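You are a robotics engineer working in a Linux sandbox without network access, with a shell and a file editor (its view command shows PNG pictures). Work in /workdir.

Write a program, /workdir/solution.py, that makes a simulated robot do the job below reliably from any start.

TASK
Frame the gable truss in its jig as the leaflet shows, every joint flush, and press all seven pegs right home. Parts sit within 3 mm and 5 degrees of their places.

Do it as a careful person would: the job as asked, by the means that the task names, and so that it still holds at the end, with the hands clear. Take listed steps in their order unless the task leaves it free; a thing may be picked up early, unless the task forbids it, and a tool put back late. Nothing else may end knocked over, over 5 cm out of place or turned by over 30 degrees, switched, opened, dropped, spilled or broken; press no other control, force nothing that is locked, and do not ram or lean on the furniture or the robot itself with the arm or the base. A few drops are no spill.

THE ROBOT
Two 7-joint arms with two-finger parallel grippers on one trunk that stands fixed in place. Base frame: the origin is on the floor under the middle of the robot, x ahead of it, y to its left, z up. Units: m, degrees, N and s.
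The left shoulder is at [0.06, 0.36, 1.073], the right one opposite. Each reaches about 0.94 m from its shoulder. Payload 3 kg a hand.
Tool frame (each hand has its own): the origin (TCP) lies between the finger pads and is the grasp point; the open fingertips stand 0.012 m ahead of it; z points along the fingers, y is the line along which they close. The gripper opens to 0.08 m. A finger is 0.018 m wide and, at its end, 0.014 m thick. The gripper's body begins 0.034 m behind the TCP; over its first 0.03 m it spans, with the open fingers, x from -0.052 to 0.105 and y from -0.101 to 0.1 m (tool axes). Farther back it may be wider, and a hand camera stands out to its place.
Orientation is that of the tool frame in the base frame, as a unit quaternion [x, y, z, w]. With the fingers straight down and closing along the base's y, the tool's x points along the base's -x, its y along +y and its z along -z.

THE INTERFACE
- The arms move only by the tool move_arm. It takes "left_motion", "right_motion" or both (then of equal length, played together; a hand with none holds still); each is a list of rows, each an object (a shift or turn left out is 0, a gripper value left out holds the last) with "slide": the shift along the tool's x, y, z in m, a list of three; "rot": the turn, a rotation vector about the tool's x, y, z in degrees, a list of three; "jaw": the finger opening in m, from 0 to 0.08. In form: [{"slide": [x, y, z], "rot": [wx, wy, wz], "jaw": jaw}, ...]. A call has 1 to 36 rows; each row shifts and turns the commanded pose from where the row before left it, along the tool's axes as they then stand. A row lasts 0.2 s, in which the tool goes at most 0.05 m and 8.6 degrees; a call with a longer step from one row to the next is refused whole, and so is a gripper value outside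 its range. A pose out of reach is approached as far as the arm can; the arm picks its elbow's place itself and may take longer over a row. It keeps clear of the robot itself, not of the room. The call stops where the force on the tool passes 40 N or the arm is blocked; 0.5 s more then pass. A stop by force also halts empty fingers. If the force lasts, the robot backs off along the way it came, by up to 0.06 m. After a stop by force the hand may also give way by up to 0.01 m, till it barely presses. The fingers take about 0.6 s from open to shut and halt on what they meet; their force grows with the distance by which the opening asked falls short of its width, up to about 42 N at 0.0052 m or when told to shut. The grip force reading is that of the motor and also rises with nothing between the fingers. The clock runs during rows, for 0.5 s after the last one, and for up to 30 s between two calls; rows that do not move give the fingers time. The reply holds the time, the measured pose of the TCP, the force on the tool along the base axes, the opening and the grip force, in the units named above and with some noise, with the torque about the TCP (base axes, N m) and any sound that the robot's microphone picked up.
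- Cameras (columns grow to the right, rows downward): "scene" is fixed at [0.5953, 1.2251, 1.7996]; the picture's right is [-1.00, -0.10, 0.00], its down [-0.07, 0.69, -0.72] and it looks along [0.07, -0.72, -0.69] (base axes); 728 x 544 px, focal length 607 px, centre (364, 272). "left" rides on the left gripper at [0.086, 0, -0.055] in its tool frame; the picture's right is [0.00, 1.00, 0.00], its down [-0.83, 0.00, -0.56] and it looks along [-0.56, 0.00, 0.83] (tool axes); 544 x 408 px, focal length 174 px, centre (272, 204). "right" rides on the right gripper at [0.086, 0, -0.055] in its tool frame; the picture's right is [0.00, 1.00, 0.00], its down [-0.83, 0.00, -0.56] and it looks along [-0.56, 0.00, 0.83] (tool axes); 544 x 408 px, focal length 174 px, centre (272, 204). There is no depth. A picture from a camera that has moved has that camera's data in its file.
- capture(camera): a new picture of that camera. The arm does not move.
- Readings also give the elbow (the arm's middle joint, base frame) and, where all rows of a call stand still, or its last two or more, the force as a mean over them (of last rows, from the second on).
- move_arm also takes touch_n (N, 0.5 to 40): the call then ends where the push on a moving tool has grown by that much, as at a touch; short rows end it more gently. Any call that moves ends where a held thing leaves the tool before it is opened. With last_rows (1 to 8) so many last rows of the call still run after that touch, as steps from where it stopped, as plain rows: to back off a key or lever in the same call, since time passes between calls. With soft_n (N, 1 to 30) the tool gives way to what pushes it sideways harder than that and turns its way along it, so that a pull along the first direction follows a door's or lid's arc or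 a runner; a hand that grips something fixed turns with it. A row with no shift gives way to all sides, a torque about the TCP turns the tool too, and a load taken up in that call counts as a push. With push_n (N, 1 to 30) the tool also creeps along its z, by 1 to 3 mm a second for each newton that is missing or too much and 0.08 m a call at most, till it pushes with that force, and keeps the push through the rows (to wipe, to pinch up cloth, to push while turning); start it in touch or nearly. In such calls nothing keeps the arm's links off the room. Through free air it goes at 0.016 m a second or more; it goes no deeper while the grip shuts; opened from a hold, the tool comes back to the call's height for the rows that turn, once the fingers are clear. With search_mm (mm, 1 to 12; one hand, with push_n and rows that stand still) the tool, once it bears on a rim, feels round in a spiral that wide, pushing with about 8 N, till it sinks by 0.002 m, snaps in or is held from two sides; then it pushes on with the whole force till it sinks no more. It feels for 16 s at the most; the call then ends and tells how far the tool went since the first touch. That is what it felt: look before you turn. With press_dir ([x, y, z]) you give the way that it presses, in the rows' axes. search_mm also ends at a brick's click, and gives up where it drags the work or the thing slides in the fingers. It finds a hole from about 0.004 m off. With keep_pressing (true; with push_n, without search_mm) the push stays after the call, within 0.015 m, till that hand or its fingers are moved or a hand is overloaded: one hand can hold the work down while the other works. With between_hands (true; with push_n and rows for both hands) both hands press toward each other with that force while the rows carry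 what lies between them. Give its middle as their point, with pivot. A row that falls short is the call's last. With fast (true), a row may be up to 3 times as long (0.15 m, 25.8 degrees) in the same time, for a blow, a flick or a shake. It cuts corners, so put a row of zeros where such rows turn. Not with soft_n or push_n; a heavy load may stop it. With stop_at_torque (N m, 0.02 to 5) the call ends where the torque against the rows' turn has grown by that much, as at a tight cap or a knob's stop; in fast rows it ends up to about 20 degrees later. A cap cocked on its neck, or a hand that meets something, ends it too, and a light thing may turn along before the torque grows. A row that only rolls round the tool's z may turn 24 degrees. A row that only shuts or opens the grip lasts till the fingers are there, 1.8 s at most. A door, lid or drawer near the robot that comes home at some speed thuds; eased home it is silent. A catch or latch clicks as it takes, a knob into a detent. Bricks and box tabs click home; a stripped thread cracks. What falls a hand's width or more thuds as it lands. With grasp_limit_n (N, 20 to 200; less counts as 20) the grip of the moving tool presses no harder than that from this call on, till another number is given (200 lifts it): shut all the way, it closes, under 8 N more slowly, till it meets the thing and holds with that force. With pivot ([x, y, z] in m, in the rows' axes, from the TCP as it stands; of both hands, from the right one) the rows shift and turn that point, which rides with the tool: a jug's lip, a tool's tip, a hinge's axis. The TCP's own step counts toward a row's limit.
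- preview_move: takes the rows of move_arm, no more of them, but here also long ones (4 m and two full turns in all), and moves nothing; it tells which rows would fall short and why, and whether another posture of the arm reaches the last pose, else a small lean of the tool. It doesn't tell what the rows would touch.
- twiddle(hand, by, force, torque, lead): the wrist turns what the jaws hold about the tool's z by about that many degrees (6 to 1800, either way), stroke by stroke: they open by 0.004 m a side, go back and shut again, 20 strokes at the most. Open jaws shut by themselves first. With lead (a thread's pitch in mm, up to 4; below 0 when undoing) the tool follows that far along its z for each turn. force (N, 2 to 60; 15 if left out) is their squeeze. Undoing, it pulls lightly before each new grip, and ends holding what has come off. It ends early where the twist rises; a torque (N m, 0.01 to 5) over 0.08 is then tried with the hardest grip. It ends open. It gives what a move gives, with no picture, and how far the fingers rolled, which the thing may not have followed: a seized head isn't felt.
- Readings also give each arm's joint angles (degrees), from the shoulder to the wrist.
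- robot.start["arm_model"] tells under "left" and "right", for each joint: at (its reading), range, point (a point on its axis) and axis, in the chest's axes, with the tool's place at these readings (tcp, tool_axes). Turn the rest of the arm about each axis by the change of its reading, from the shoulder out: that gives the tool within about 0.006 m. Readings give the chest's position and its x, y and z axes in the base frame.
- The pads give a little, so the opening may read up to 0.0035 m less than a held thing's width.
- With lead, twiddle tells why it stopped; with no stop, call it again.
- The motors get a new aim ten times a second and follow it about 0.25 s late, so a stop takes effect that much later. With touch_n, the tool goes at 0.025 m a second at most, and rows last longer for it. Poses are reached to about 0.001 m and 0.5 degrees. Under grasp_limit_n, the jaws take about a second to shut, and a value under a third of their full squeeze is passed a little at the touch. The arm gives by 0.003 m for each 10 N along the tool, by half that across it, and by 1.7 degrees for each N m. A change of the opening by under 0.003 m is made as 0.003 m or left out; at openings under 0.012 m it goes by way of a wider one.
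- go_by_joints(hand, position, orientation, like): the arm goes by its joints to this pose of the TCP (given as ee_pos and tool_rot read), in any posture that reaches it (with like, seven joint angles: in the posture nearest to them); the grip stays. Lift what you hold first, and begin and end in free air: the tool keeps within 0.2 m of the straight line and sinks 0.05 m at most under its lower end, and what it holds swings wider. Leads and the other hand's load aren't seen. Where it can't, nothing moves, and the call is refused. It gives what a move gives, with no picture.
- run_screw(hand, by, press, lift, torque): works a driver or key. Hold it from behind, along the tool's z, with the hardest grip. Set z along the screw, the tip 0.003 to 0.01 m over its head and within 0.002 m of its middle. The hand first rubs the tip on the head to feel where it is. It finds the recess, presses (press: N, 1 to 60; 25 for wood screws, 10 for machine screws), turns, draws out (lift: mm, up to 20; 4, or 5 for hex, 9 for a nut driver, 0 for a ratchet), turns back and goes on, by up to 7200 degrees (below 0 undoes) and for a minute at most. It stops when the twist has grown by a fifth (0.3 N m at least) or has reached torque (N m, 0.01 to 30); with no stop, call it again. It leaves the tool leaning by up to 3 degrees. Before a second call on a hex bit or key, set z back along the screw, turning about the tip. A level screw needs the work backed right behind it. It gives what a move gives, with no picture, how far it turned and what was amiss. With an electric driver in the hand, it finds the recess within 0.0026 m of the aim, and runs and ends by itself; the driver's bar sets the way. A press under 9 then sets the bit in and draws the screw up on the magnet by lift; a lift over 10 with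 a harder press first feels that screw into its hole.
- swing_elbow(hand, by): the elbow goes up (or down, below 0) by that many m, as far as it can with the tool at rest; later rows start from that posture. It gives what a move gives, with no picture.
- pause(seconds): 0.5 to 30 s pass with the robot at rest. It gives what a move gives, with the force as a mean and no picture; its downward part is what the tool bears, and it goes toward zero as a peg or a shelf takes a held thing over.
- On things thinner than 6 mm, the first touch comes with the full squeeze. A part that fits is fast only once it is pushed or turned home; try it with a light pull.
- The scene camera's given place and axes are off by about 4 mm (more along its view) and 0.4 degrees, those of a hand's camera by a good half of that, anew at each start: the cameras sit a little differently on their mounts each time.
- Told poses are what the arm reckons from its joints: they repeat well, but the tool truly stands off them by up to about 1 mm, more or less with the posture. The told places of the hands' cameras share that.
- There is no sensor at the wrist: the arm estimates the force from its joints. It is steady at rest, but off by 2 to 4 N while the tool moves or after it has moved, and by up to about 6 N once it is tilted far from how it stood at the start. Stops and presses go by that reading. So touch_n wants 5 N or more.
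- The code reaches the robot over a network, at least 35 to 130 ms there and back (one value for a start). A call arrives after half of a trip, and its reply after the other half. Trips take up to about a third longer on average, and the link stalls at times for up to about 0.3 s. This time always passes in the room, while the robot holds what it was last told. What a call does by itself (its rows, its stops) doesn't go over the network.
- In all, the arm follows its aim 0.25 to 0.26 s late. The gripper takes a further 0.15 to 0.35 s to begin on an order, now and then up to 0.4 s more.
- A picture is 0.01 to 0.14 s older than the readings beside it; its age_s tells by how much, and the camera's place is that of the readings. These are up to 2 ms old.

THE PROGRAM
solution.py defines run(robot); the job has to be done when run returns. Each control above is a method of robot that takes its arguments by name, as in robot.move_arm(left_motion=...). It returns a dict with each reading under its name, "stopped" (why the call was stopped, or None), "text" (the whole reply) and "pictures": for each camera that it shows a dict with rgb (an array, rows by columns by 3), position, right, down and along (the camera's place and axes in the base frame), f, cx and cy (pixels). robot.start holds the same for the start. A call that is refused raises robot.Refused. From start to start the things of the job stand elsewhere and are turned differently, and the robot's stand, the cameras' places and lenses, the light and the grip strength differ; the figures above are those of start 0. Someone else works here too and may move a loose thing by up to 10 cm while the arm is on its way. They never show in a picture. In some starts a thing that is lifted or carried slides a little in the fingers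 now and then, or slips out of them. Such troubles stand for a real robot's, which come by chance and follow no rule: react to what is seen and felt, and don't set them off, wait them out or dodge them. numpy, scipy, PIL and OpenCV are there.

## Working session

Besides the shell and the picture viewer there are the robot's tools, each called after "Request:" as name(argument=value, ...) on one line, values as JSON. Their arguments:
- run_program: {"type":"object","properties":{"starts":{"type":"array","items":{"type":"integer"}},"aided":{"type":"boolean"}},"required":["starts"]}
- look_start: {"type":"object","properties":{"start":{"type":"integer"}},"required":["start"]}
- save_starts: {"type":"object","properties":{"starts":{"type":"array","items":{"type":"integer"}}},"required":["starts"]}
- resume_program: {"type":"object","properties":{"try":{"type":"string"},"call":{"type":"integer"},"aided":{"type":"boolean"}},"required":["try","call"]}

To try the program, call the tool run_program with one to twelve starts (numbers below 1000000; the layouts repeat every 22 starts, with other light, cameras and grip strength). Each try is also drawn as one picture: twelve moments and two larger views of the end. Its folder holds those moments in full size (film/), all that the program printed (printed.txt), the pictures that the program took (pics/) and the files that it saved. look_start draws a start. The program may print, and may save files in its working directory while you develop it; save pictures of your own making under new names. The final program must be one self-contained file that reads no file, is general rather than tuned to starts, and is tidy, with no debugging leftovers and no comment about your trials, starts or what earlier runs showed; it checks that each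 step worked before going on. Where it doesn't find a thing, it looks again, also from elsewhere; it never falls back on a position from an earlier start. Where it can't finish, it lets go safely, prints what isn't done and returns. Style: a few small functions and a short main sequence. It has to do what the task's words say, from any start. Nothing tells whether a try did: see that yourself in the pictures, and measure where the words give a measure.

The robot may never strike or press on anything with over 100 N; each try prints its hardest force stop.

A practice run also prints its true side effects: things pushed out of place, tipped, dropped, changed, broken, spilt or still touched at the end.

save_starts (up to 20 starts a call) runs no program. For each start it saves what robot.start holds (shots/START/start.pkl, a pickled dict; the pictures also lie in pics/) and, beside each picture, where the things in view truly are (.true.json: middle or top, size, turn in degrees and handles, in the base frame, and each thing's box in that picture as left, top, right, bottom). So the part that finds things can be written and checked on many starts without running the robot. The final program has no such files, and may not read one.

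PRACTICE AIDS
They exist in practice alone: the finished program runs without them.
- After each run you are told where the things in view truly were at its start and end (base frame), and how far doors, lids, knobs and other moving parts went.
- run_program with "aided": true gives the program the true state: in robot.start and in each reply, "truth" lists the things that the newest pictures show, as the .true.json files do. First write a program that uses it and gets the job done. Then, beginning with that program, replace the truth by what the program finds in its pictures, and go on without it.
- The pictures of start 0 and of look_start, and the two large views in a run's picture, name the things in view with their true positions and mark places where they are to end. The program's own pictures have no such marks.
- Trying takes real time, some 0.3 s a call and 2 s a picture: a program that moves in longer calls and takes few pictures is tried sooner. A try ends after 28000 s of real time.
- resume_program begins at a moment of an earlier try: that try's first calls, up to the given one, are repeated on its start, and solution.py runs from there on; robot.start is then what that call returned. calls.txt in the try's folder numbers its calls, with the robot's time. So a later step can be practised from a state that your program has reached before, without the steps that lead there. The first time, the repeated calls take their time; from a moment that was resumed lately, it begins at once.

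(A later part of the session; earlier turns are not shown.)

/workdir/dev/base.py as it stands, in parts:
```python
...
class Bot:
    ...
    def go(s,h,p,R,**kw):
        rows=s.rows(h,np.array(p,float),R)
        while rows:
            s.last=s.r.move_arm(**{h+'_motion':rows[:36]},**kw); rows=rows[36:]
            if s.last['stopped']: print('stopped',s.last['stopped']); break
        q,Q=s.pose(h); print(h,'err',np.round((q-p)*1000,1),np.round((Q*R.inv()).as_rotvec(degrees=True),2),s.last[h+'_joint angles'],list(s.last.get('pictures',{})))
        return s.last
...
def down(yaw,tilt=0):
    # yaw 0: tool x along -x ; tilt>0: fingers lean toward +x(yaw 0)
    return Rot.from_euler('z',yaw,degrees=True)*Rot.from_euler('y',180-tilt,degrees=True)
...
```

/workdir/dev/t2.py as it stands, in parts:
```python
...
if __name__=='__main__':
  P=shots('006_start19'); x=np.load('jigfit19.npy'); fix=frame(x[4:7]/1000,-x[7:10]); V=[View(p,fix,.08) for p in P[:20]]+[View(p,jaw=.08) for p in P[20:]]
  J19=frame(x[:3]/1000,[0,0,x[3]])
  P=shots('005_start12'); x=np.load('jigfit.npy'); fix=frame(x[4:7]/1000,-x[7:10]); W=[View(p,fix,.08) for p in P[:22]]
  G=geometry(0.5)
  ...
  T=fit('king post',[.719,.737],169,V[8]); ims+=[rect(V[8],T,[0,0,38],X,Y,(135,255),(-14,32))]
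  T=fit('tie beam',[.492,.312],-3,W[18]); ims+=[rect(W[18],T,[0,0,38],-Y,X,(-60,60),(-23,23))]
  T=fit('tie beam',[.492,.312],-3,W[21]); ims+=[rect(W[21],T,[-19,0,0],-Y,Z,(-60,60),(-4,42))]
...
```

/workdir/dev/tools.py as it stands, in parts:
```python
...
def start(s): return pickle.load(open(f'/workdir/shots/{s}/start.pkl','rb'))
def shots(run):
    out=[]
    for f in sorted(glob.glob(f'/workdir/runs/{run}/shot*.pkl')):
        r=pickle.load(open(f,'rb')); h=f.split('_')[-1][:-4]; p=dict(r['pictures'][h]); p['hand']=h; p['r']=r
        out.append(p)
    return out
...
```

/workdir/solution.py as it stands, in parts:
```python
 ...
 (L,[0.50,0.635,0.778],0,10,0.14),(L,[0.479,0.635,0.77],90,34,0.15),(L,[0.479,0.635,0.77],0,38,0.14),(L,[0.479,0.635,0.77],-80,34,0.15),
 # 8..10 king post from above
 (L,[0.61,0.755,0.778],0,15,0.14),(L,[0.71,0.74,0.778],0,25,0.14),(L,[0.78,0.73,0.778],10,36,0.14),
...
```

View /workdir/dev/v.png

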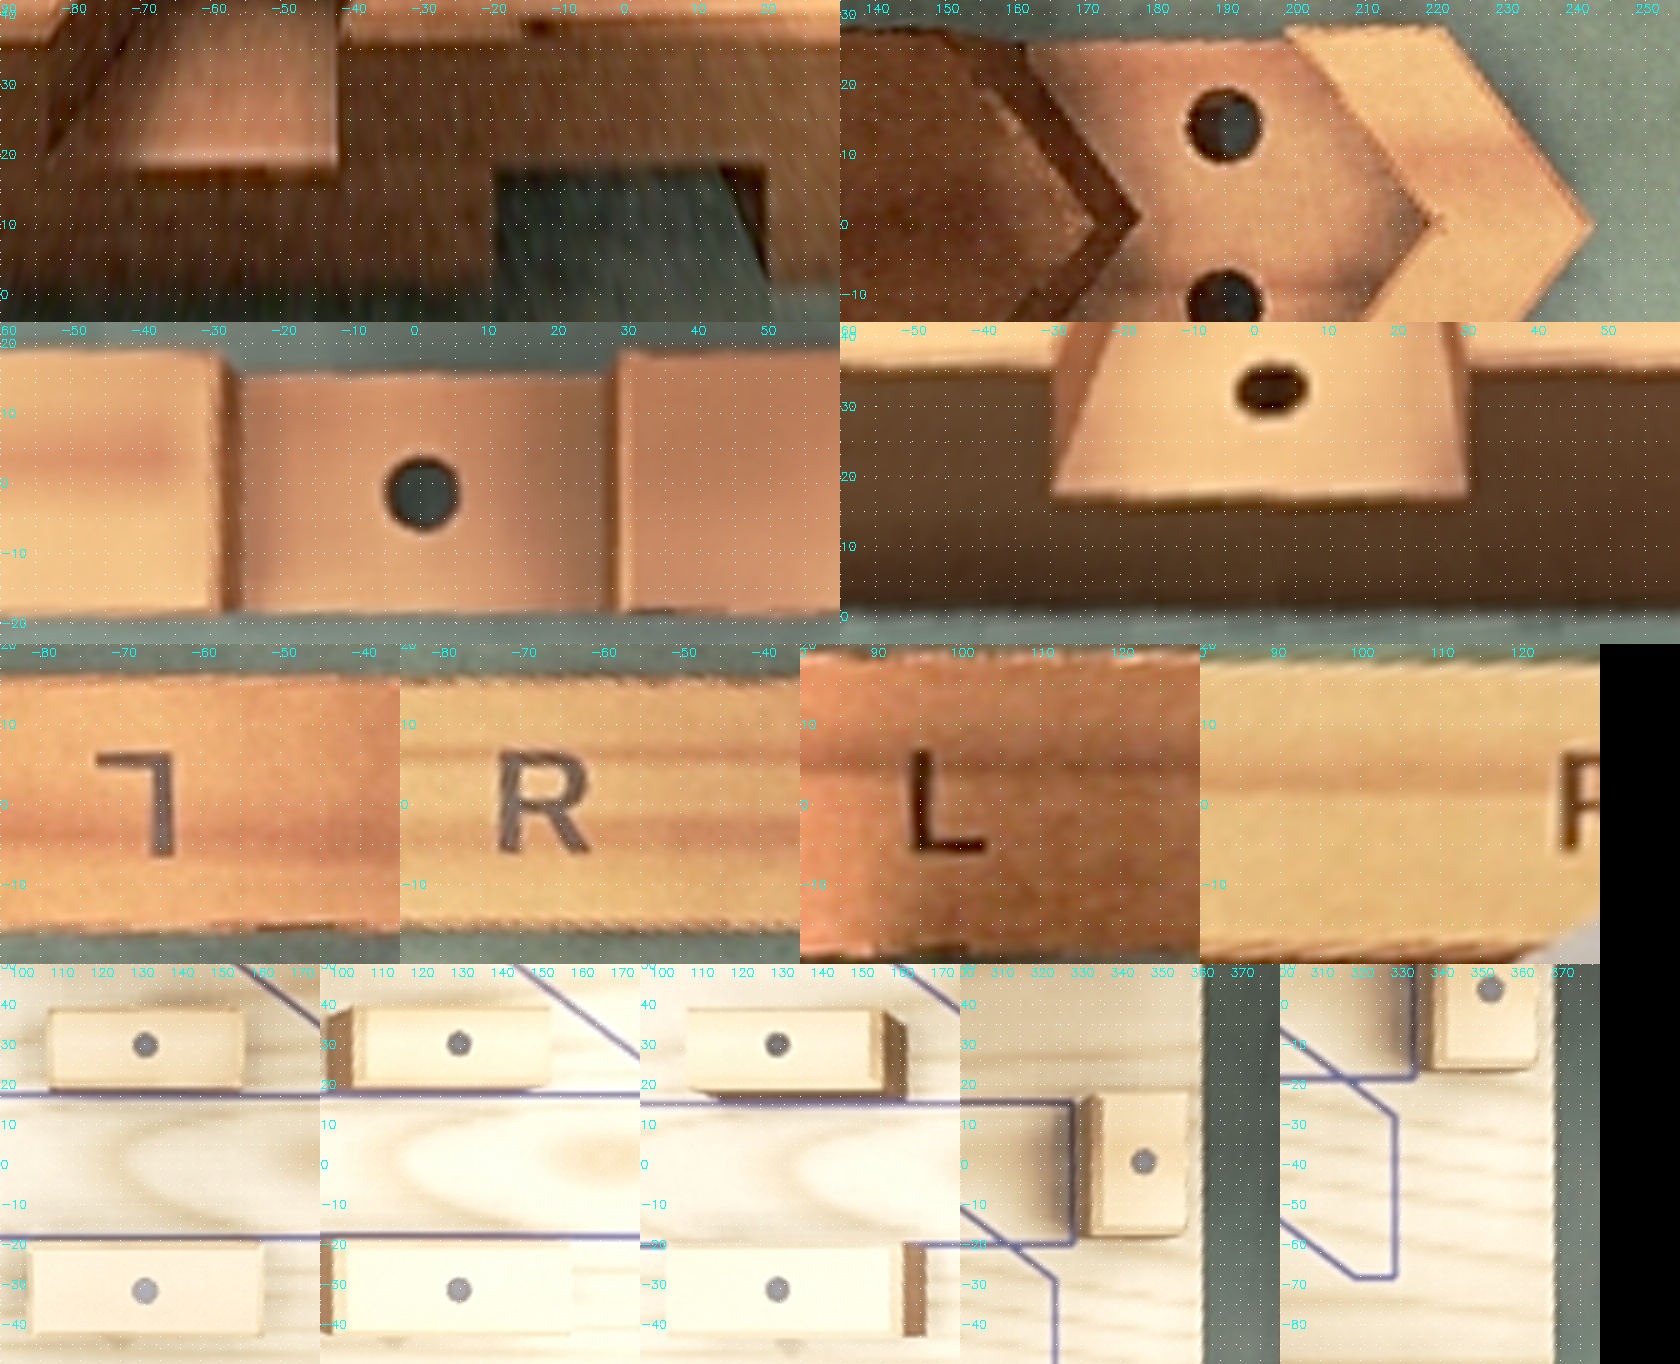

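```bash
mkdir -p /workdir/dev/src; cd /workdir/dev; cat > src/a_geom.py <<'E'
"""Frame the gable truss in its jig and peg it.

All poses are 4 x 4 matrices in the jig's frame: the origin lies on the board under the tie beam's
middle, x points to the apex, y to the left. Each timber is drawn where it belongs in the truss, so
its pose is the identity once it is in its place. Drawings are in mm, everything else in m.
"""
import itertools

import cv2
import numpy as np
from numpy.linalg import inv, norm
from scipy.optimize import least_squares
from scipy.spatial.transform import Rotation

X, Y, Z = np.eye(3)
HOME = np.eye(4)
BOARD_HEIGHT = 0.752        # rough height of the jig's board over the floor
BENCH = -0.012              # the bench top, from the board's top
THICK = 0.038               # every timber's thickness
PEG_LENGTH, PEG_RADIUS = 0.055, 0.006
EDGE, HOLE, LINE, RIM = range(4)    # marks: a timber's outline, a hole, a drawn line, a peg's outline


class Trouble(Exception):
    """A step did not work."""


# ---------------------------------------------------------------- geometry

def frame(xyz=(0, 0, 0), turn=(0, 0, 0)):
    pose = np.eye(4)
    pose[:3, :3] = Rotation.from_rotvec(turn, degrees=True).as_matrix()
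    pose[:3, 3] = xyz
    return pose


def turn_of(pose):
    return Rotation.from_matrix(pose[:3, :3]).as_rotvec(degrees=True)


def apply(pose, points):
    return np.asarray(points) @ pose[:3, :3].T + pose[:3, 3]


def raised(pose, by):
    return frame(by * Z) @ pose


def unit(v):
    return v / (norm(v, axis=-1, keepdims=True) + 1e-12)


def bearing(v):
    return np.degrees(np.arctan2(v[1], v[0]))


def lattice(*axes):
    return np.array(list(itertools.product(*axes)), float)


def stroke(a, b, kind, out=Z, rounding=0.0, step=2.5):
    """Marks along a straight line, a row each: place, tangent, outward side, rounding, kind."""
    a, b = np.array(a, float), np.array(b, float)
    count = max(1, round(norm(b - a) / step))
    return [[*(a + (i + 0.5) / count * (b - a) - rounding * out), *unit(b - a), *out, rounding, kind]
            for i in range(count)]


def circle(centre, radius, kind):
    spokes = [np.array([np.cos(a), np.sin(a), 0]) for a in np.radians(range(0, 360, 15))]
    return [[*(centre + radius * s), *np.cross(Z, s), *-s, 0, kind] for s in spokes]


def mirrored(points):
    return [(p[0], -p[1], *p[2:]) for p in points[::-1]]


class Shape:
    """Flat layers of polygons, with the marks by which a camera can place them."""

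    def __init__(self, layers, depth, marks):
        corners = np.vstack([polygon for layer in layers for polygon in layer])
        self.depth = depth
        self.low, self.high = np.r_[corners.min(0) - 2, 0], np.r_[corners.max(0) + 2, depth * len(layers)]
        self.cells = np.zeros((len(layers) + 2, *np.int32((self.high - self.low)[:2] * 2 + 1)), np.uint8)
        for cells, layer in zip(self.cells[1:], layers):
            for polygon in layer:
                cv2.fillPoly(cells, [np.int32((polygon - self.low[:2])[:, ::-1] * 32)], 1, shift=4)
        self.table = np.array(marks)

    def holds(self, points):
        """Which of these points (own frame) lie in the wood."""
        index = (points * 1000 - self.low)[..., [2, 0, 1]] * [1 / self.depth, 2, 2] + [1, 0.5, 0.5]
        index = np.int32(np.clip(index, 0, np.array(self.cells.shape) - 1))
        return self.cells[index[..., 0], index[..., 1], index[..., 2]] > 0

    def crosses(self, eye, points, beyond=np.inf):
        """Which rays from the eye (own frame) meet the wood, up to `beyond` times the way to the points."""
        rays = points - eye
        ends = np.sort((np.array([self.low, self.high])[:, None] / 1000 - eye) / (rays + 1e-12), axis=0)
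        enter, leave = np.maximum(ends[0].max(1), 0), np.minimum(ends[1].min(1), beyond)
        met = leave > enter
        steps = np.linspace(enter[met] + 1e-4, leave[met] - 1e-4, 40)
        met[met] = self.holds(eye + steps[..., None] * rays[met]).any(0)
        return met

    def marks(self, eye):
        """The marks that show from the eye (own frame): places, tangents, outward sides, kinds."""
        points, tangents, kinds = self.table[:, :3] / 1000, self.table[:, 3:6], self.table[:, 10]
        out = unit(np.cross(points - eye, tangents))
        out *= np.where((out * self.table[:, 6:9]).sum(1, keepdims=True) < 0, -1, 1)
        points = points + self.table[:, 9:10] / 1000 * out
        shown = ~self.crosses(eye, points + 0.0013 * out, np.where(kinds == EDGE, np.inf, 0.98))
        return points[shown], tangents[shown], out[shown], kinds[shown]


class Timber(Shape):
    """A half-lapped member. `hold` is where it is gripped, `shifts` how far along it the grip may move."""

    def __init__(self, name, lower, upper, holes, hold, axis, width, shifts, letter=None):
        layers = [[np.array(p, float) for p in layer] for layer in (lower, upper)]
        marks = [m for level, layer in enumerate(layers) for p in layer for m in self.edges(p, 19 * level)]
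        for x, y, z in holes:
            marks += circle(np.array([x, y, min(z, 37)]), 6.3, HOLE)
        self.axis = np.r_[axis, 0.0]
        if letter is not None:
            stem, across = np.r_[hold[:2], 38] + letter * self.axis, 5.5 * np.cross(Z, self.axis)
            marks += stroke(stem - across, stem + across, LINE, step=0.6)
        super().__init__(layers, 19, marks)
        self.name, self.width, self.shifts = name, width / 1000, np.array(shifts) / 1000
        self.centre = frame(np.array(hold) / 1000, bearing(axis) * Z)
        self.outline = [apply(inv(self.centre), np.c_[p, 0 * p[:, 0]] / 1000)[:, :2] for p in sum(layers, [])]
        self.peg_holes = [np.array(hole) / 1000 for hole in holes if hole[2] == 38]

    @staticmethod
    def edges(polygon, z):
        if cv2.contourArea(np.float32(polygon), True) < 0:
            polygon = polygon[::-1]
        marks, corners = [], np.c_[polygon, np.full(len(polygon), z)]
        for before, a, b in zip(np.roll(corners, 1, 0), corners, np.roll(corners, -1, 0)):
            out, up = np.cross(unit(b - a), Z), 19 * Z
            marks += stroke(a, b, EDGE, out - Z) + stroke(a + up, b + up, EDGE, out + Z, 1.6 if z else 0)
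            marks += stroke(a, a + up, EDGE, out + np.cross(unit(a - before), Z))
        return marks


class Jig(Shape):
    """The board's drawn outline and the six blocks that hold the tie beam."""
    centre = frame((0.08, 0, 0))
    outline = [np.array([(-0.174, -0.37), (0.174, -0.37), (0.174, 0.37), (-0.174, 0.37)])]

    def __init__(self):
        lines = [[(19, 0), (19, 335), (-19, 335), (-19, 0)], [(-69, 0), (-47, 28.5), (221, 28.5), (243, 0)],
                 [(218.75, 0), (-28.75, 330), (-69, 330), (-69, 320.3), (171.25, 0)],
                 [(68, 9), (28, 9), (116.7, 127.3), (136.7, 100.6), (68, 9)]]
        blocks = [[(x0, y0), (x1, y0), (x1, y1), (x0, y1)]
                  for x0, x1, y0, y1 in ((20, 41, 104, 156), (-44, -20, 100, 162), (-19, 19, 338, 362))]
        marks = [m for line in lines + [mirrored(line) for line in lines] for a, b in zip(line, line[1:])
                 for m in stroke((*a, 0), (*b, 0), LINE, step=3)]
        super().__init__([[np.array(b) for b in blocks + [mirrored(b) for b in blocks]]], 11, marks)


def both_sides(name, lower, upper, holes, hold, axis, width, shifts, letters):
    left = Timber("left " + name, lower, upper, holes, hold, axis, width, shifts, letters[0])
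    right = Timber("right " + name, [mirrored(p) for p in lower], [mirrored(p) for p in upper],
                   mirrored(holes), *mirrored([axis, hold]), width, shifts, letters[1])
    return [left, right]


def draw_timbers():
    """The six timbers in the leaflet's order."""
    inner, end = [(-19, 29.5), (19, 29.5), (19, 201.3), (-19, 252)], [(-19, 318.7), (19, 268), (19, 335), (-19, 335)]
    tie = Timber("tie beam", [[(-19, -335), (19, -335), (19, 335), (-19, 335)]],
                 [inner, end, mirrored(inner), mirrored(end)], [(0, 0, 19), (0, 260, 19), (0, -260, 19)],
                 hold=(0, 0, 16), axis=(0, 1), width=38, shifts=(0, -40, 40))
    side = [(148.6, 28.5), (83.9, 28.5), (68.5, 8), (26, 8), (41.4, 28.5), (-47, 28.5)]
    post = Timber("king post", [[(-69, 0), (-47, -28.5), (-20, -28.5), (-20, 28.5), (-47, 28.5)],
                                [(20, -28.5), (221, -28.5), (243, 0), (221, 28.5), (20, 28.5)]],
                  [[(170, 0)] + side + [(-69, 0)] + mirrored(side),
                   [(220, 0), (198.6, -28.5), (221, -28.5), (243, 0), (221, 28.5), (198.6, 28.5)]],
                  [(0, 0, 38), (184.1, 14.5, 19), (184.1, -14.5, 19)],
                  hold=(96, 0, 27), axis=(1, 0), width=57, shifts=(0, 15, 30))
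    struts = both_sides("strut", [[(43.4, 29.5), (83.4, 29.5), (136.7, 100.6), (116.7, 127.3)]],
                        [[(28, 9), (68, 9), (115.6, 72.5), (95.6, 99.2)]], [(118.1, 102.5, 19)],
                        hold=(90, 65, 28), axis=(0.6, 0.8), width=32, shifts=(0,), letters=(-17.9, -25.1))
    rafters = both_sides("rafter", [[(149.1, 29.5), (196.6, 29.5), (20, 265), (20, 201.7), (95.6, 100.8),
                                     (116.7, 129), (138, 100.6), (116.9, 72.5)],
                                    [(-20, 255), (-20, 318.3), (-28.75, 330), (-69, 330), (-69, 320.3)]],
                         [[(170.9, 0.5), (218.4, 0.5), (-28.75, 330), (-69, 330), (-69, 320.3)]],
                         [(184.1, 14.5, 38), (118.1, 102.5, 38), (0, 260, 38)],
                         hold=(72, 164, 28), axis=(0.6, -0.8), width=38, shifts=(0, -15, 15, -30, 30, -45),
                         letters=(-25.2, -26.0))
    return [tie, post] + struts + rafters


JIG = Jig()
TIMBERS = draw_timbers()
E
cat > src/b_vision.py <<'E'
# ---------------------------------------------------------------- seeing

CAMERA = frame((0.0856, 0, -0.0545), -34.2 * Y) @ frame(turn=90 * Z)    # a hand camera in its tool's frame


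class View:
    """A picture and its camera's pose; `jaw` tells where the fingers hide a hand camera's view."""

    def __init__(self, picture, base=HOME, mount=HOME, jaw=None):
        self.rgb = picture["rgb"].astype(np.float32)
        self.focal, self.middle = picture["f"], np.array([picture["cx"], picture["cy"]]) - 0.5
        axes = np.transpose([picture["right"], picture["down"], picture["along"]])
        self.told = frame(picture["position"], turn_of(axes))
        self.pose = base @ self.told @ mount
        self.free = np.zeros(self.rgb.shape[:2], np.uint8)
        self.free[4:-4, 4:-4] = 1
        if jaw is not None:
            self.hide_gripper(jaw / 2)

    def hide_gripper(self, half):
        tip = lattice((-0.011, 0.011), (half - 0.002, half + 0.017), (-0.013, 0.014))
        stem = np.r_[lattice((-0.012, 0.012), (half, half + 0.019), [-0.008]),
                     lattice((-0.014, 0.014), (half + 0.003, half + 0.031), (-0.024, -0.04))]
        for corners, side in itertools.product((tip, stem), (1, -1)):
            pixels = self.project(apply(self.pose @ inv(CAMERA), corners * [1, side, 1]))
            cv2.fillConvexPoly(self.free, cv2.convexHull(np.int32(pixels.round())), 0)
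        self.free[int(self.middle[1] + 0.77 * self.focal):] = 0

    def project(self, points):
        seen = apply(inv(self.pose), points)
        return self.middle + self.focal * seen[..., :2] / np.maximum(seen[..., 2:], 1e-4)


def sample(image, pixels):
    where = np.clip(pixels, -9, 9999).astype(np.float32).reshape(len(pixels), -1, 2)
    return cv2.remap(image, where, None, cv2.INTER_LINEAR).reshape(pixels.shape[:-1] + image.shape[2:])


def tones(rgb):
    """Redness, yellowness and lightness, as logarithms so that shade changes them little."""
    r, g, b = np.moveaxis(np.log(rgb + 8), -1, 0)
    return r - g, g - b, (r + g) / 2


def timber_tint(rgb):
    """+1 for timber, -1 for the bench or the board, 0 where the colour tells nothing."""
    red, yellow, _ = tones(rgb)
    return np.where((red > 0.27) & (yellow > 0.3), 1, np.where((red < -0.08) | (yellow > 0.12), -1, 0))


def board_tint(rgb):
    red, yellow, _ = tones(rgb)
    return np.where((red < -0.08) | (red > 0.3), -1, np.where(yellow > 0.08, 1, 0))


def visible_marks(view, shape, pose, others):
    """The shape's marks that lie in the picture and clear of the other things."""
    eye = view.pose[:3, 3]
    points, tangents, out, kinds = shape.marks(apply(inv(pose), eye))
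    keep = sample(view.free, view.project(apply(pose, points))) > 0
    for (other, where), aside in itertools.product(others, (-0.002, 0.003)):
        beside = apply(inv(where) @ pose, (points + aside * out)[keep])
        keep[keep] = ~other.crosses(apply(inv(where), eye), beside, np.where(kinds[keep] == EDGE, np.inf, 1))
    return points[keep], tangents[keep], out[keep], kinds[keep]


def read_profiles(colours, kinds):
    """Where each mark shows in its colour profile (pixels from the middle), and whether it does."""
    red, _, light = tones(colours)
    strength = np.choose(np.int32(kinds)[:, None], [
        (red[:, 2:-8] - red[:, 8:-2]) / 0.12,
        (light[:, 3:-7] - light[:, 7:-3]) / 0.15,
        (np.minimum(light[:, :-10], light[:, 10:]) - light[:, 5:-5]) / 0.07,
        norm(np.log(colours[:, 3:-7] + 8) - np.log(colours[:, 7:-3] + 8), axis=2) / 0.18])
    middle = (strength.shape[1] - 1) / 2
    best = (strength * (1 - 0.4 * np.linspace(-1, 1, strength.shape[1]) ** 2)).argmax(1)
    rows = np.arange(len(best))
    near = colours[rows[:, None], best[:, None] + np.arange(11)]
    slope = np.maximum((np.diff(near[:, 1:10], axis=1) * (near[:, 9:10] - near[:, 1:2])).sum(2), 0) ** 2 + 1e-9
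    grey = near[..., :2].sum(2)
    dip = np.linspace(grey[:, 0], grey[:, -1], 11).T - grey
    dip = np.maximum(dip - 0.3 * dip.max(1, keepdims=True), 0) + 1e-9
    fine = np.where(kinds == LINE, dip @ np.arange(-5, 6) / dip.sum(1), slope @ np.arange(-3.5, 4) / slope.sum(1))
    return (best + fine - middle) / 2, strength[rows, best] > 1


def match(view, shape, pose, reach, others):
    """Seek each visible mark within `reach` pixels: places, pixels found, normals, found or not, kinds."""
    points, tangents, out, kinds = visible_marks(view, shape, pose, others)
    if not len(points):
        return points, np.zeros((0, 2)), np.zeros((0, 2)), np.zeros(0, bool), kinds
    pixels, ahead, outside = (view.project(apply(pose, points + 1e-4 * d)) for d in (0, tangents, out))
    along = unit(ahead - pixels)
    normals = along[:, ::-1] * [1, -1]
    normals *= np.where((normals * (outside - pixels)).sum(1, keepdims=True) < 0, -1, 1)
    across = np.arange(-reach - 2.5, reach + 2.6, 0.5)[:, None] * normals[:, None]
    colours = np.mean([sample(view.rgb, (pixels + k * along)[:, None] + across) for k in (-1, 0, 1)], axis=0)
    offsets, found = read_profiles(colours, kinds)
    return points, pixels + offsets[:, None] * normals, normals, found, kinds


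def fit(shape, guess, views, slack, reach, others=()):
    """Pull a shape onto its marks in the views. Returns its pose and the share of marks that agree.

    `slack` is how far the guess may be off: along, across and up in mm, then roll, pitch and yaw in degrees.
    """
    def posed(change):
        return guess @ shape.centre @ frame(change[:3] / 1000, change[3:]) @ inv(shape.centre)

    def misses(change):
        return np.concatenate([((view.project(apply(posed(change), points)) - pixels) * normals).sum(1)
                               for view, (points, pixels, normals, _, _) in zip(views, matches)])

    change, stiffness = np.zeros(6), np.array(slack, float) ** -2
    for span in [s for s in (24, 16, 11, 7, 5, 3, 2, 2) if s <= reach]:
        matches = [match(view, shape, posed(change), span, others) for view in views]
        found, kinds = (np.concatenate([m[i] for m in matches]) for i in (3, 4))
        miss, step = misses(change), np.zeros(6)
        slopes = np.stack([(misses(change + e / 100) - miss) * 100 for e in np.eye(6)], axis=1)
        for scale in np.geomspace(span, max(span / 8, 0.4), 6):
            weighed = slopes.T * found / (1 + ((miss + slopes @ step) / scale) ** 2)
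            step = -np.linalg.solve(weighed @ slopes + np.diag(stiffness), weighed @ miss + stiffness * change)
        change += step
    agree = found & (abs(misses(change)) < 1.3)
    shares = [agree[group].mean() for group in (kinds == EDGE, kinds != EDGE) if group.sum() >= 12]
    return posed(change), min(shares, default=0.0)


class Plan:
    """A map from above of where the views show a tint at all of the given heights."""

    def __init__(self, views, tint, heights, low, high, cell):
        self.low, self.cell = np.array(low), cell
        x, y = np.meshgrid(*(np.arange(a, b, cell) for a, b in zip(low, high)), indexing="ij")
        total, weights = np.zeros(x.shape), np.full(x.shape, 1.0)
        for view in views:
            tinted = np.float32(tint(cv2.GaussianBlur(view.rgb, (0, 0), 0.7)) * view.free)
            levels = [np.dstack([x, y, np.full(x.shape, z)]) for z in heights]
            vote = np.min([sample(tinted, view.project(level)) for level in levels], axis=0)
            weight = (view.focal / norm(levels[0] - view.pose[:3, 3], axis=2) / 100) ** 2
            total += weight * vote
            weights += weight * abs(vote)
        self.votes = np.float32(total / weights)

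    def stencil(self, outline, yaw):
        half = int(max(norm(p, axis=1).max() for p in outline) / self.cell) + 6
        inside = np.zeros((2 * half + 1,) * 2, np.uint8)
        for polygon in outline:
            cells = polygon @ frame(turn=yaw * Z)[:2, :2].T / self.cell + half
            cv2.fillPoly(inside, [np.int32(cells[:, ::-1] * 16)], 1, shift=4)
        ring = cv2.dilate(inside, cv2.getStructuringElement(cv2.MORPH_ELLIPSE, (9, 9))) - inside
        return np.float32(inside / inside.sum() - ring / ring.sum()) / 2

    def candidates(self, outline, yaws, count):
        """The places where an outline fits best, as (x, y, yaw)."""
        peaks = []
        for yaw in yaws:
            score = cv2.filter2D(self.votes, -1, self.stencil(outline, yaw), borderType=cv2.BORDER_CONSTANT)
            tops = np.argwhere((score == cv2.dilate(score, np.ones((7, 7)))) & (score > 0.2))
            peaks += [(score[i, j], *(self.low + self.cell * np.array([i, j])), yaw) for i, j in tops]
        chosen = []
        for _, x, y, yaw in sorted(peaks, reverse=True):
            if len(chosen) < count and all(np.hypot(x - a, y - b) > 0.025 or 20 < (yaw - c) % 360 < 340
                                           for a, b, c in chosen):
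                chosen.append((x, y, yaw))
        return chosen


def find_jig(views):
    """The jig's pose in the views' frame, or None."""
    plan = Plan(views, board_tint, [BOARD_HEIGHT], (0.2, -0.9), (1.3, 1.2), 0.005)
    fits = [fit(JIG, frame((x, y, BOARD_HEIGHT), yaw * Z) @ inv(JIG.centre), [view], (15, 15, 5, 0.3, 0.3, 3), 7)
            for x, y, yaw in plan.candidates(JIG.outline, range(-30, 31, 2), 2) for view in views]
    pose, share = max(fits, key=lambda f: f[1], default=(None, 0))
    return pose if share > 0.4 else None


def find_timber(timber, views, others, floor=BENCH):
    """Search the whole bench for a timber lying at this height. Returns its pose and the share that agrees."""
    plan = Plan(views, timber_tint, [floor + THICK / 2], (-0.35, -0.95), (0.6, 0.95), 0.004)
    best = (None, 0.0)
    for x, y, yaw in plan.candidates(timber.outline, range(0, 360, 4), 12):
        middle = np.array([x, y, floor + timber.centre[2, 3]])
        if any(other.holds(apply(inv(pose), middle - 0.012 * Z)) for other, pose in others):
            continue
        guess = frame(middle, yaw * Z) @ inv(timber.centre)
        best = max(best, fit(timber, guess, views, (15, 10, 1, 0.3, 0.3, 5), 7, others), key=lambda f: f[1])
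    return best
E
cat > build.sh <<'E'
#!/bin/bash
# build.sh [dev file ...]: joins src/*.py into sol.py; solution.py = sol.py + dev files
cd /workdir/dev; python3 - "$@" <<'P'
import glob,sys
s='\n\n'.join(open(f).read() for f in sorted(glob.glob('src/*.py')))
open('sol.py','w').write(s)
open('../solution.py','w').write(s+''.join('\n\n'+open(f).read() for f in sys.argv[1:]))
P
E
chmod +x build.sh; ./build.sh; cat > t3.py <<'E'
from tools import start
from sol import *
import time,json
np.set_printoptions(precision=3,suppress=True,linewidth=150)
L={}
for s in range(40):
    d=start(s); V=[View(p,jaw=None if c=='scene' else .08) for c,p in d['pictures'].items()]
    t=time.time(); J=find_jig(V)
    if J is None: print(s,'none'); continue
    L[s]=J[:3,3].tolist()
    print(s,J[:3,3],turn_of(J)[2].round(1),[round(float(fit(JIG,J,[v],(15,15,5,.3,.3,3),7)[1]),2) for v in V],round(time.time()-t,1),end='\n' if s%2 else ' | ')
json.dump(L,open('jigs.json','w'))
E
python3 t3.py
```

```text
0 [0.699 0.138 0.751] -0.3 [0.93, 0.28, 0.9] 0.5 | 1 [0.643 0.196 0.749] -0.0 [0.81, 0.72, 0.81] 0.4
2 [0.646 0.249 0.749] -0.4 [0.94, 0.68, 0.95] 0.4 | 3 [0.644 0.353 0.753] 0.1 [0.91, 0.76, 0.87] 0.5
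4 [0.645 0.199 0.751] -0.1 [0.9, 0.77, 0.95] 0.5 | 5 [0.644 0.248 0.752] 0.0 [0.72, 0.84, 0.96] 0.5
6 [0.696 0.15  0.751] 0.3 [0.56, 0.17, 0.8] 0.5 | 7 [0.688 0.149 0.749] -0.2 [0.87, 0.6, 0.8] 0.4
8 [0.637 0.153 0.744] 0.1 [0.95, 0.49, 0.46] 0.5 | 9 [0.645 0.301 0.749] -0.1 [0.49, 0.73, 0.85] 0.5
10 [0.644 0.202 0.753] 0.0 [0.84, 0.42, 0.97] 0.5 | 11 [0.641 0.25  0.754] -0.0 [0.91, 0.79, 0.94] 0.4
12 [0.642 0.35  0.751] -0.0 [0.9, 0.63, 0.93] 0.4 | 13 [0.698 0.151 0.75 ] 0.1 [0.86, 0.14, 0.92] 0.5
14 [0.646 0.198 0.75 ] 0.2 [0.93, 0.53, 0.76] 0.5 | 15 [0.641 0.249 0.755] 0.1 [0.38, 0.25, 0.82] 0.5
16 [0.638 0.263 0.76 ] -0.4 [0.39, 0.37, 0.36] 0.5 | 17 [0.643 0.249 0.756] -0.1 [0.91, 0.8, 0.93] 0.5
18 [0.647 0.348 0.751] -0.1 [0.9, 0.85, 0.93] 0.5 | 19 [0.643 0.15  0.752] 0.1 [0.89, 0.78, 0.97] 0.5
20 [0.643 0.296 0.751] -0.1 [0.94, 0.86, 0.97] 0.5 | 21 [0.643 0.249 0.755] 0.2 [0.87, 0.83, 0.96] 0.5
22 [0.707 0.138 0.756] 0.2 [0.92, 0.76, 0.84] 0.5 | 23 [0.646 0.199 0.751] 0.1 [0.93, 0.82, 0.93] 0.5
24 [0.645 0.251 0.754] -0.1 [0.93, 0.7, 0.96] 0.5 | 25 [0.636 0.352 0.751] -0.4 [0.92, 0.47, 0.66] 0.5
26 [0.646 0.197 0.75 ] -0.1 [0.94, 0.52, 0.83] 0.5 | 27 [0.642 0.252 0.751] 0.2 [0.87, 0.89, 0.96] 0.4
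28 [0.692 0.153 0.754] -0.4 [0.69, 0.33, 0.98] 0.5 | 29 [0.701 0.154 0.749] 0.2 [0.89, 0.43, 0.33] 0.5
30 [0.644 0.153 0.755] 0.0 [0.87, 0.56, 0.94] 0.5 | 31 [0.642 0.296 0.75 ] 0.3 [0.91, 0.55, 0.92] 0.4
32 [0.646 0.202 0.745] -0.2 [0.76, 0.5, 0.95] 0.4 | 33 [0.641 0.248 0.755] 0.0 [0.9, 0.75, 0.96] 0.5
34 [0.646 0.35  0.753] 0.1 [0.77, 0.48, 0.84] 0.5 | 35 [0.697 0.144 0.748] -0.2 [0.95, 0.63, 0.57] 0.4
36 [0.637 0.2   0.749] -0.0 [0.91, 0.45, 0.89] 0.4 | 37 [0.647 0.249 0.75 ] -0.0 [0.41, 0.69, 0.73] 0.4
38 [0.653 0.186 0.747] -0.1 [0.95, 0.54, 0.67] 0.4 | 39 [0.645 0.254 0.753] -0.3 [0.89, 0.78, 0.96] 0.4
```

```bash
cd /workdir/dev; cat > t4.py <<'E'
from tools import start,grid
from sol import *
ims=[]
for s in (16,38,22):
    d=start(s); V=[View(p,jaw=None if c=='scene' else .08) for c,p in d['pictures'].items()]
    plan = Plan(V, board_tint, [BOARD_HEIGHT], (0.2, -0.9), (1.3, 1.2), 0.005)
    print(np.round(plan.candidates(JIG.outline, range(-30, 31, 2), 4),3).tolist())
    ims+=[cv2.cvtColor(np.uint8(plan.votes[::-1,::-1]*127+127),8),cv2.resize(np.uint8(V[0].rgb[...,::-1]),(293,220)),cv2.resize(np.uint8(V[2].rgb[::-1,::-1,::-1]),(293,220))]
cv2.imwrite('v.png',np.vstack([np.hstack(ims[i:i+3]) for i in (0,3,6)]))
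E
python3 t4.py
```

```text
[[0.725, 0.235, 0.0], [0.725, 0.265, 0.0], [0.72, 0.155, 0.0], [0.72, 0.075, 0.0]]
[[0.73, 0.19, 0.0], [0.73, 0.11, 0.0], [0.73, 0.155, 0.0], [0.73, 0.305, 0.0]]
[[0.785, 0.145, 0.0], [0.785, 0.195, 0.0], [0.785, 0.315, 0.0], [0.785, 0.1, 0.0]]
```

View /workdir/dev/v.png

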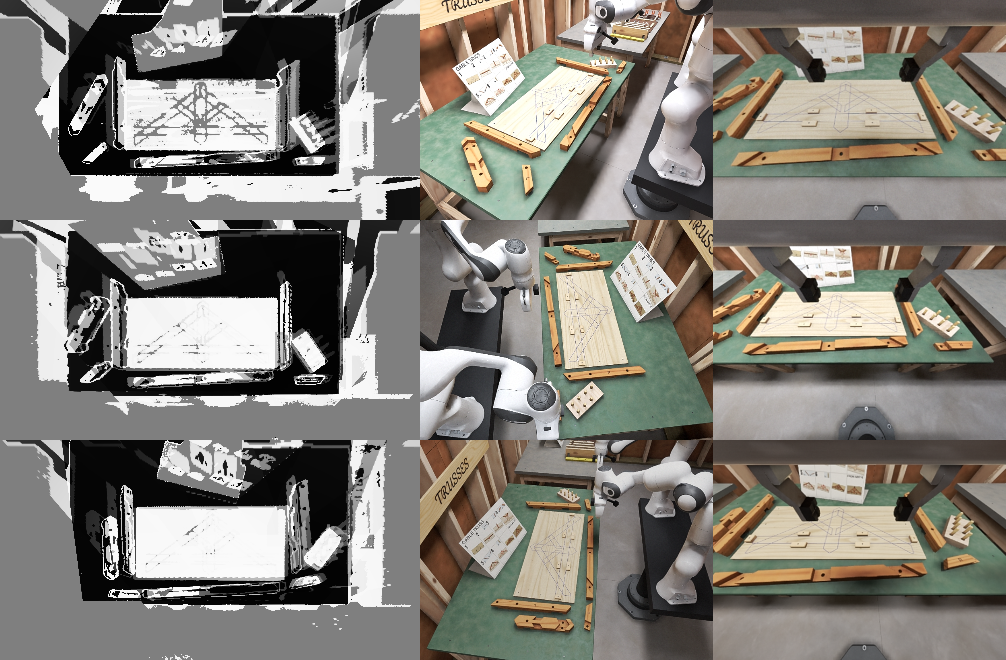

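```bash
cd /workdir/dev; cat > t5.py <<'E'
from tools import start,grid,shots
from sol import *
import json
L=json.load(open('jigs.json')); L['16']=L['38']
C={k:[] for k in ('timber','board','bench','block','peg')}
rng=np.random.default_rng(0)
for s in range(40):
    d=start(s)
    for c in ('scene','left'):
        v=View(d['pictures'][c],jaw=None if c=='scene' else .08); rgb=cv2.GaussianBlur(v.rgb,(0,0),.7)
        def add(k,P):
            uv=v.project(P); ok=sample(v.free,uv)>0; C[k].append(sample(rgb,uv)[ok])
        for t in json.load(open(f'../shots/{s}/pics/000_{c}.true.json'))['things']:
            T=frame(t['centre'],t['yaw']*Z); u=rng.uniform(-1,1,(40,3))*[1,1,0]
            if t['size'][2]==.038: add('timber',apply(T,u*[t['size'][0]*.35,.003,0]+[0,0,.015]))
            if t['name']=='peg block' and c=='scene': add('block',apply(T,u*[.003,.06,0]+[0,0,.014]))
        u=rng.uniform(-1,1,(150,3))*[1,1,0]
        add('board',np.array(L[str(s)])+[.08,0,0]+u*[.12,.3,0]); add('bench',np.array(L[str(s)])+[.5,.5,-.012]+u[:50]*[.04,.1,0])
P=shots('006_start19')+shots('005_start12')
for p in P:
    if p['hand']!='right': continue
    v=View(p,jaw=.08); rgb=cv2.GaussianBlur(v.rgb,(0,0),.7)
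    for t in p['r']['truth']:
        if t['name']=='oak peg' and norm(v.pose[:3,3]-t['centre'])<.25: add('peg',np.array(t['centre'])+np.linspace(0,.026,12)[:,None]*Z)
im=np.zeros((700,1400,3),np.uint8)
for k,col in zip(C,[(0,120,255),(255,255,255),(0,200,0),(255,100,255),(0,255,255)]):
    r,y,l=tones(np.vstack(C[k])); print(k,[np.percentile(a,[2,10,50,90,98]).round(2).tolist() for a in (r,y,r+y)])
    for a,b,c in zip(r,y,l):
        cv2.circle(im,(int((a+.45)*500),int(690-(b+.1)*560)),0,col); cv2.circle(im,(int(700+(a+b+.2)*380),int(690-(c-3.4)*300)),0,col)
for g in np.arange(-.4,1.7,.2):
    cv2.putText(im,'|%.1f'%g,(int((g+.45)*500),695),0,.4,(255,255,0)) if g<.9 else 0; cv2.putText(im,'%.1f'%g,(0,int(690-(g+.1)*560)),0,.4,(255,255,0)); cv2.putText(im,'|%.1f'%g,(int(700+(g+.2)*380),680),0,.4,(255,255,0))
for g in np.arange(3.5,5.7,.5): cv2.putText(im,'%.1f'%g,(700,int(690-(g-3.4)*300)),0,.4,(255,255,0))
cv2.imwrite('v.png',im)
E
python3 t5.py
```

```text
timber [[-0.0, 0.16, 0.25, 0.39, 0.52], [-0.01, 0.31, 0.41, 0.49, 0.57], [-0.0, 0.48, 0.67, 0.85, 1.08]]
board [[-0.01, 0.01, 0.06, 0.1, 0.14], [-0.01, 0.05, 0.11, 0.18, 0.25], [-0.03, 0.08, 0.17, 0.27, 0.38]]
bench [[-0.29, -0.25, -0.2, -0.15, -0.01], [0.11, 0.13, 0.18, 0.24, 0.26], [-0.14, -0.1, -0.02, 0.07, 0.11]]
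block [[0.0, 0.03, 0.07, 0.15, 0.2], [0.03, 0.05, 0.09, 0.28, 0.38], [0.03, 0.09, 0.16, 0.43, 0.56]]
peg [[0.01, 0.07, 0.2, 0.33, 0.36], [0.14, 0.23, 0.43, 0.47, 0.5], [0.16, 0.31, 0.64, 0.77, 0.83]]
```

View /workdir/dev/v.png

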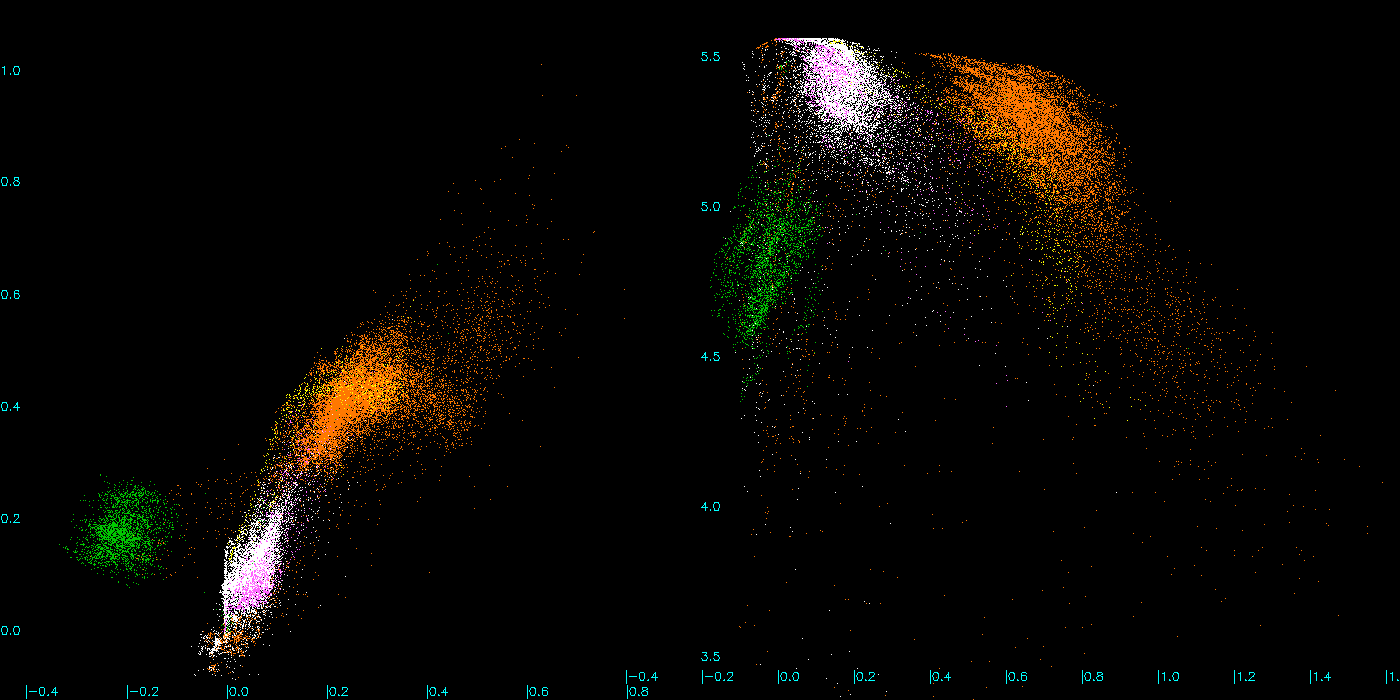

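```bash
cd /workdir/dev; cat > ed.py <<'E'
def sub(f,*pairs):
    f='/workdir/dev/'+f; s=open(f).read()
    for a,b in zip(pairs[::2],pairs[1::2]):
        assert s.count(a)==1,(s.count(a),a)
        s=s.replace(a,b)
    open(f,'w').write(s)
def between(f,a,b,new):
    f='/workdir/dev/'+f; s=open(f).read(); i=s.index(a); j=s.index(b,i+1) if b else len(s)
    open(f,'w').write(s[:i]+new+s[j:])
E
python3 - <<'E'
from ed import *
between('src/b_vision.py','def tones','def visible_marks','''def tones(rgb):
    """Warmth, greenness and lightness, as logarithms so that exposure changes the first two little."""
    r, g, b = np.moveaxis(np.log(rgb + 8), -1, 0)
    return r - b, g - r, (r + g) / 2


def materials(rgb):
    """Which pixels look like timber, like the bench, and like pale wood."""
    warm, green, light = tones(rgb)
    timber, bench = warm > np.interp(light, (4.7, 5.5), (0.68, 0.38)), green > 0.09
    return timber, bench, (warm > 0.07) & (light > 4.7) & ~timber & ~bench


def timber_tint(rgb):
    timber, bench, pale = materials(rgb)
    return 1.0 * timber - bench - pale


def pale_tint(rgb):
    timber, bench, pale = materials(rgb)
    return 1.0 * pale - bench - timber


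''')
sub('src/b_vision.py','red, _, light = tones(colours)','warm, _, light = tones(colours)','(red[:, 2:-8] - red[:, 8:-2]) / 0.12','(warm[:, 2:-8] - warm[:, 8:-2]) / 0.16','board_tint','pale_tint','range(-30, 31, 2), 2)','range(-30, 31, 2), 3)','share > 0.4','share > 0.55')
E
./build.sh; python3 t3.py | tr '|' '\n' | awk '{print $1,$2,$3,$4,$5,$6,$7,$8,$9}' | egrep '^(16|38|15|6|8|29) |none'
cp base.py ../solution.py; cat >> ../solution.py <<'E'
def run(robot):
    b=Bot(robot); np.set_printoptions(precision=2,suppress=True)
    for P in ([0.70,0.2,0.87],[0.83,0.25,0.87]):
        b.go('left',P,down(0)); b.last=robot.pause(seconds=.5)
        p0,R0=b.pose('left'); cs=np.zeros(3); cr=np.zeros(3)
        def st(s=(0,0,0),r=(0,0,0),n=1):
            cs[:]+=s; cr[:]+=r
            b.last=robot.move_arm(left_motion=[dict(slide=[v/1000/n for v in s],rot=[v/n for v in r])]*n+[{}])
            p,R=b.pose('left'); print('cmd',cs,cr,'got',R0.inv().apply(p-p0)*1000,(R0.inv()*R).as_rotvec(degrees=True),b.last['left_wrist_force'])
        st();st()
        for k in range(3): st((0,.3,0))
        for k in range(3): st((0,-.3,0))
        for k in range(2): st((.5,0,0),(0,0,.2))
        for k in range(2): st((-.5,0,0),(0,0,-.2))
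        for k in range(2): st((0,0,20),n=5); st((0,0,20),n=5); st((0,0,-40),n=5)
E
```

```text
6 [0.696 0.15 0.751] 0.3 [0.56, 0.17, 0.8] 0.6
8 [0.637 0.153 0.744] 0.1 [0.95, 0.49, 0.46] 0.6
15 [0.641 0.249 0.755] 0.1 [0.38, 0.25, 0.82] 0.6
16 [0.644 0.192 0.75 ] -0.3 [0.76, 0.6, 0.72]
29 [0.701 0.155 0.749] 0.2 [0.89, 0.43, 0.34] 0.6
38 [0.653 0.186 0.747] -0.1 [0.95, 0.54, 0.67] 0.6
```

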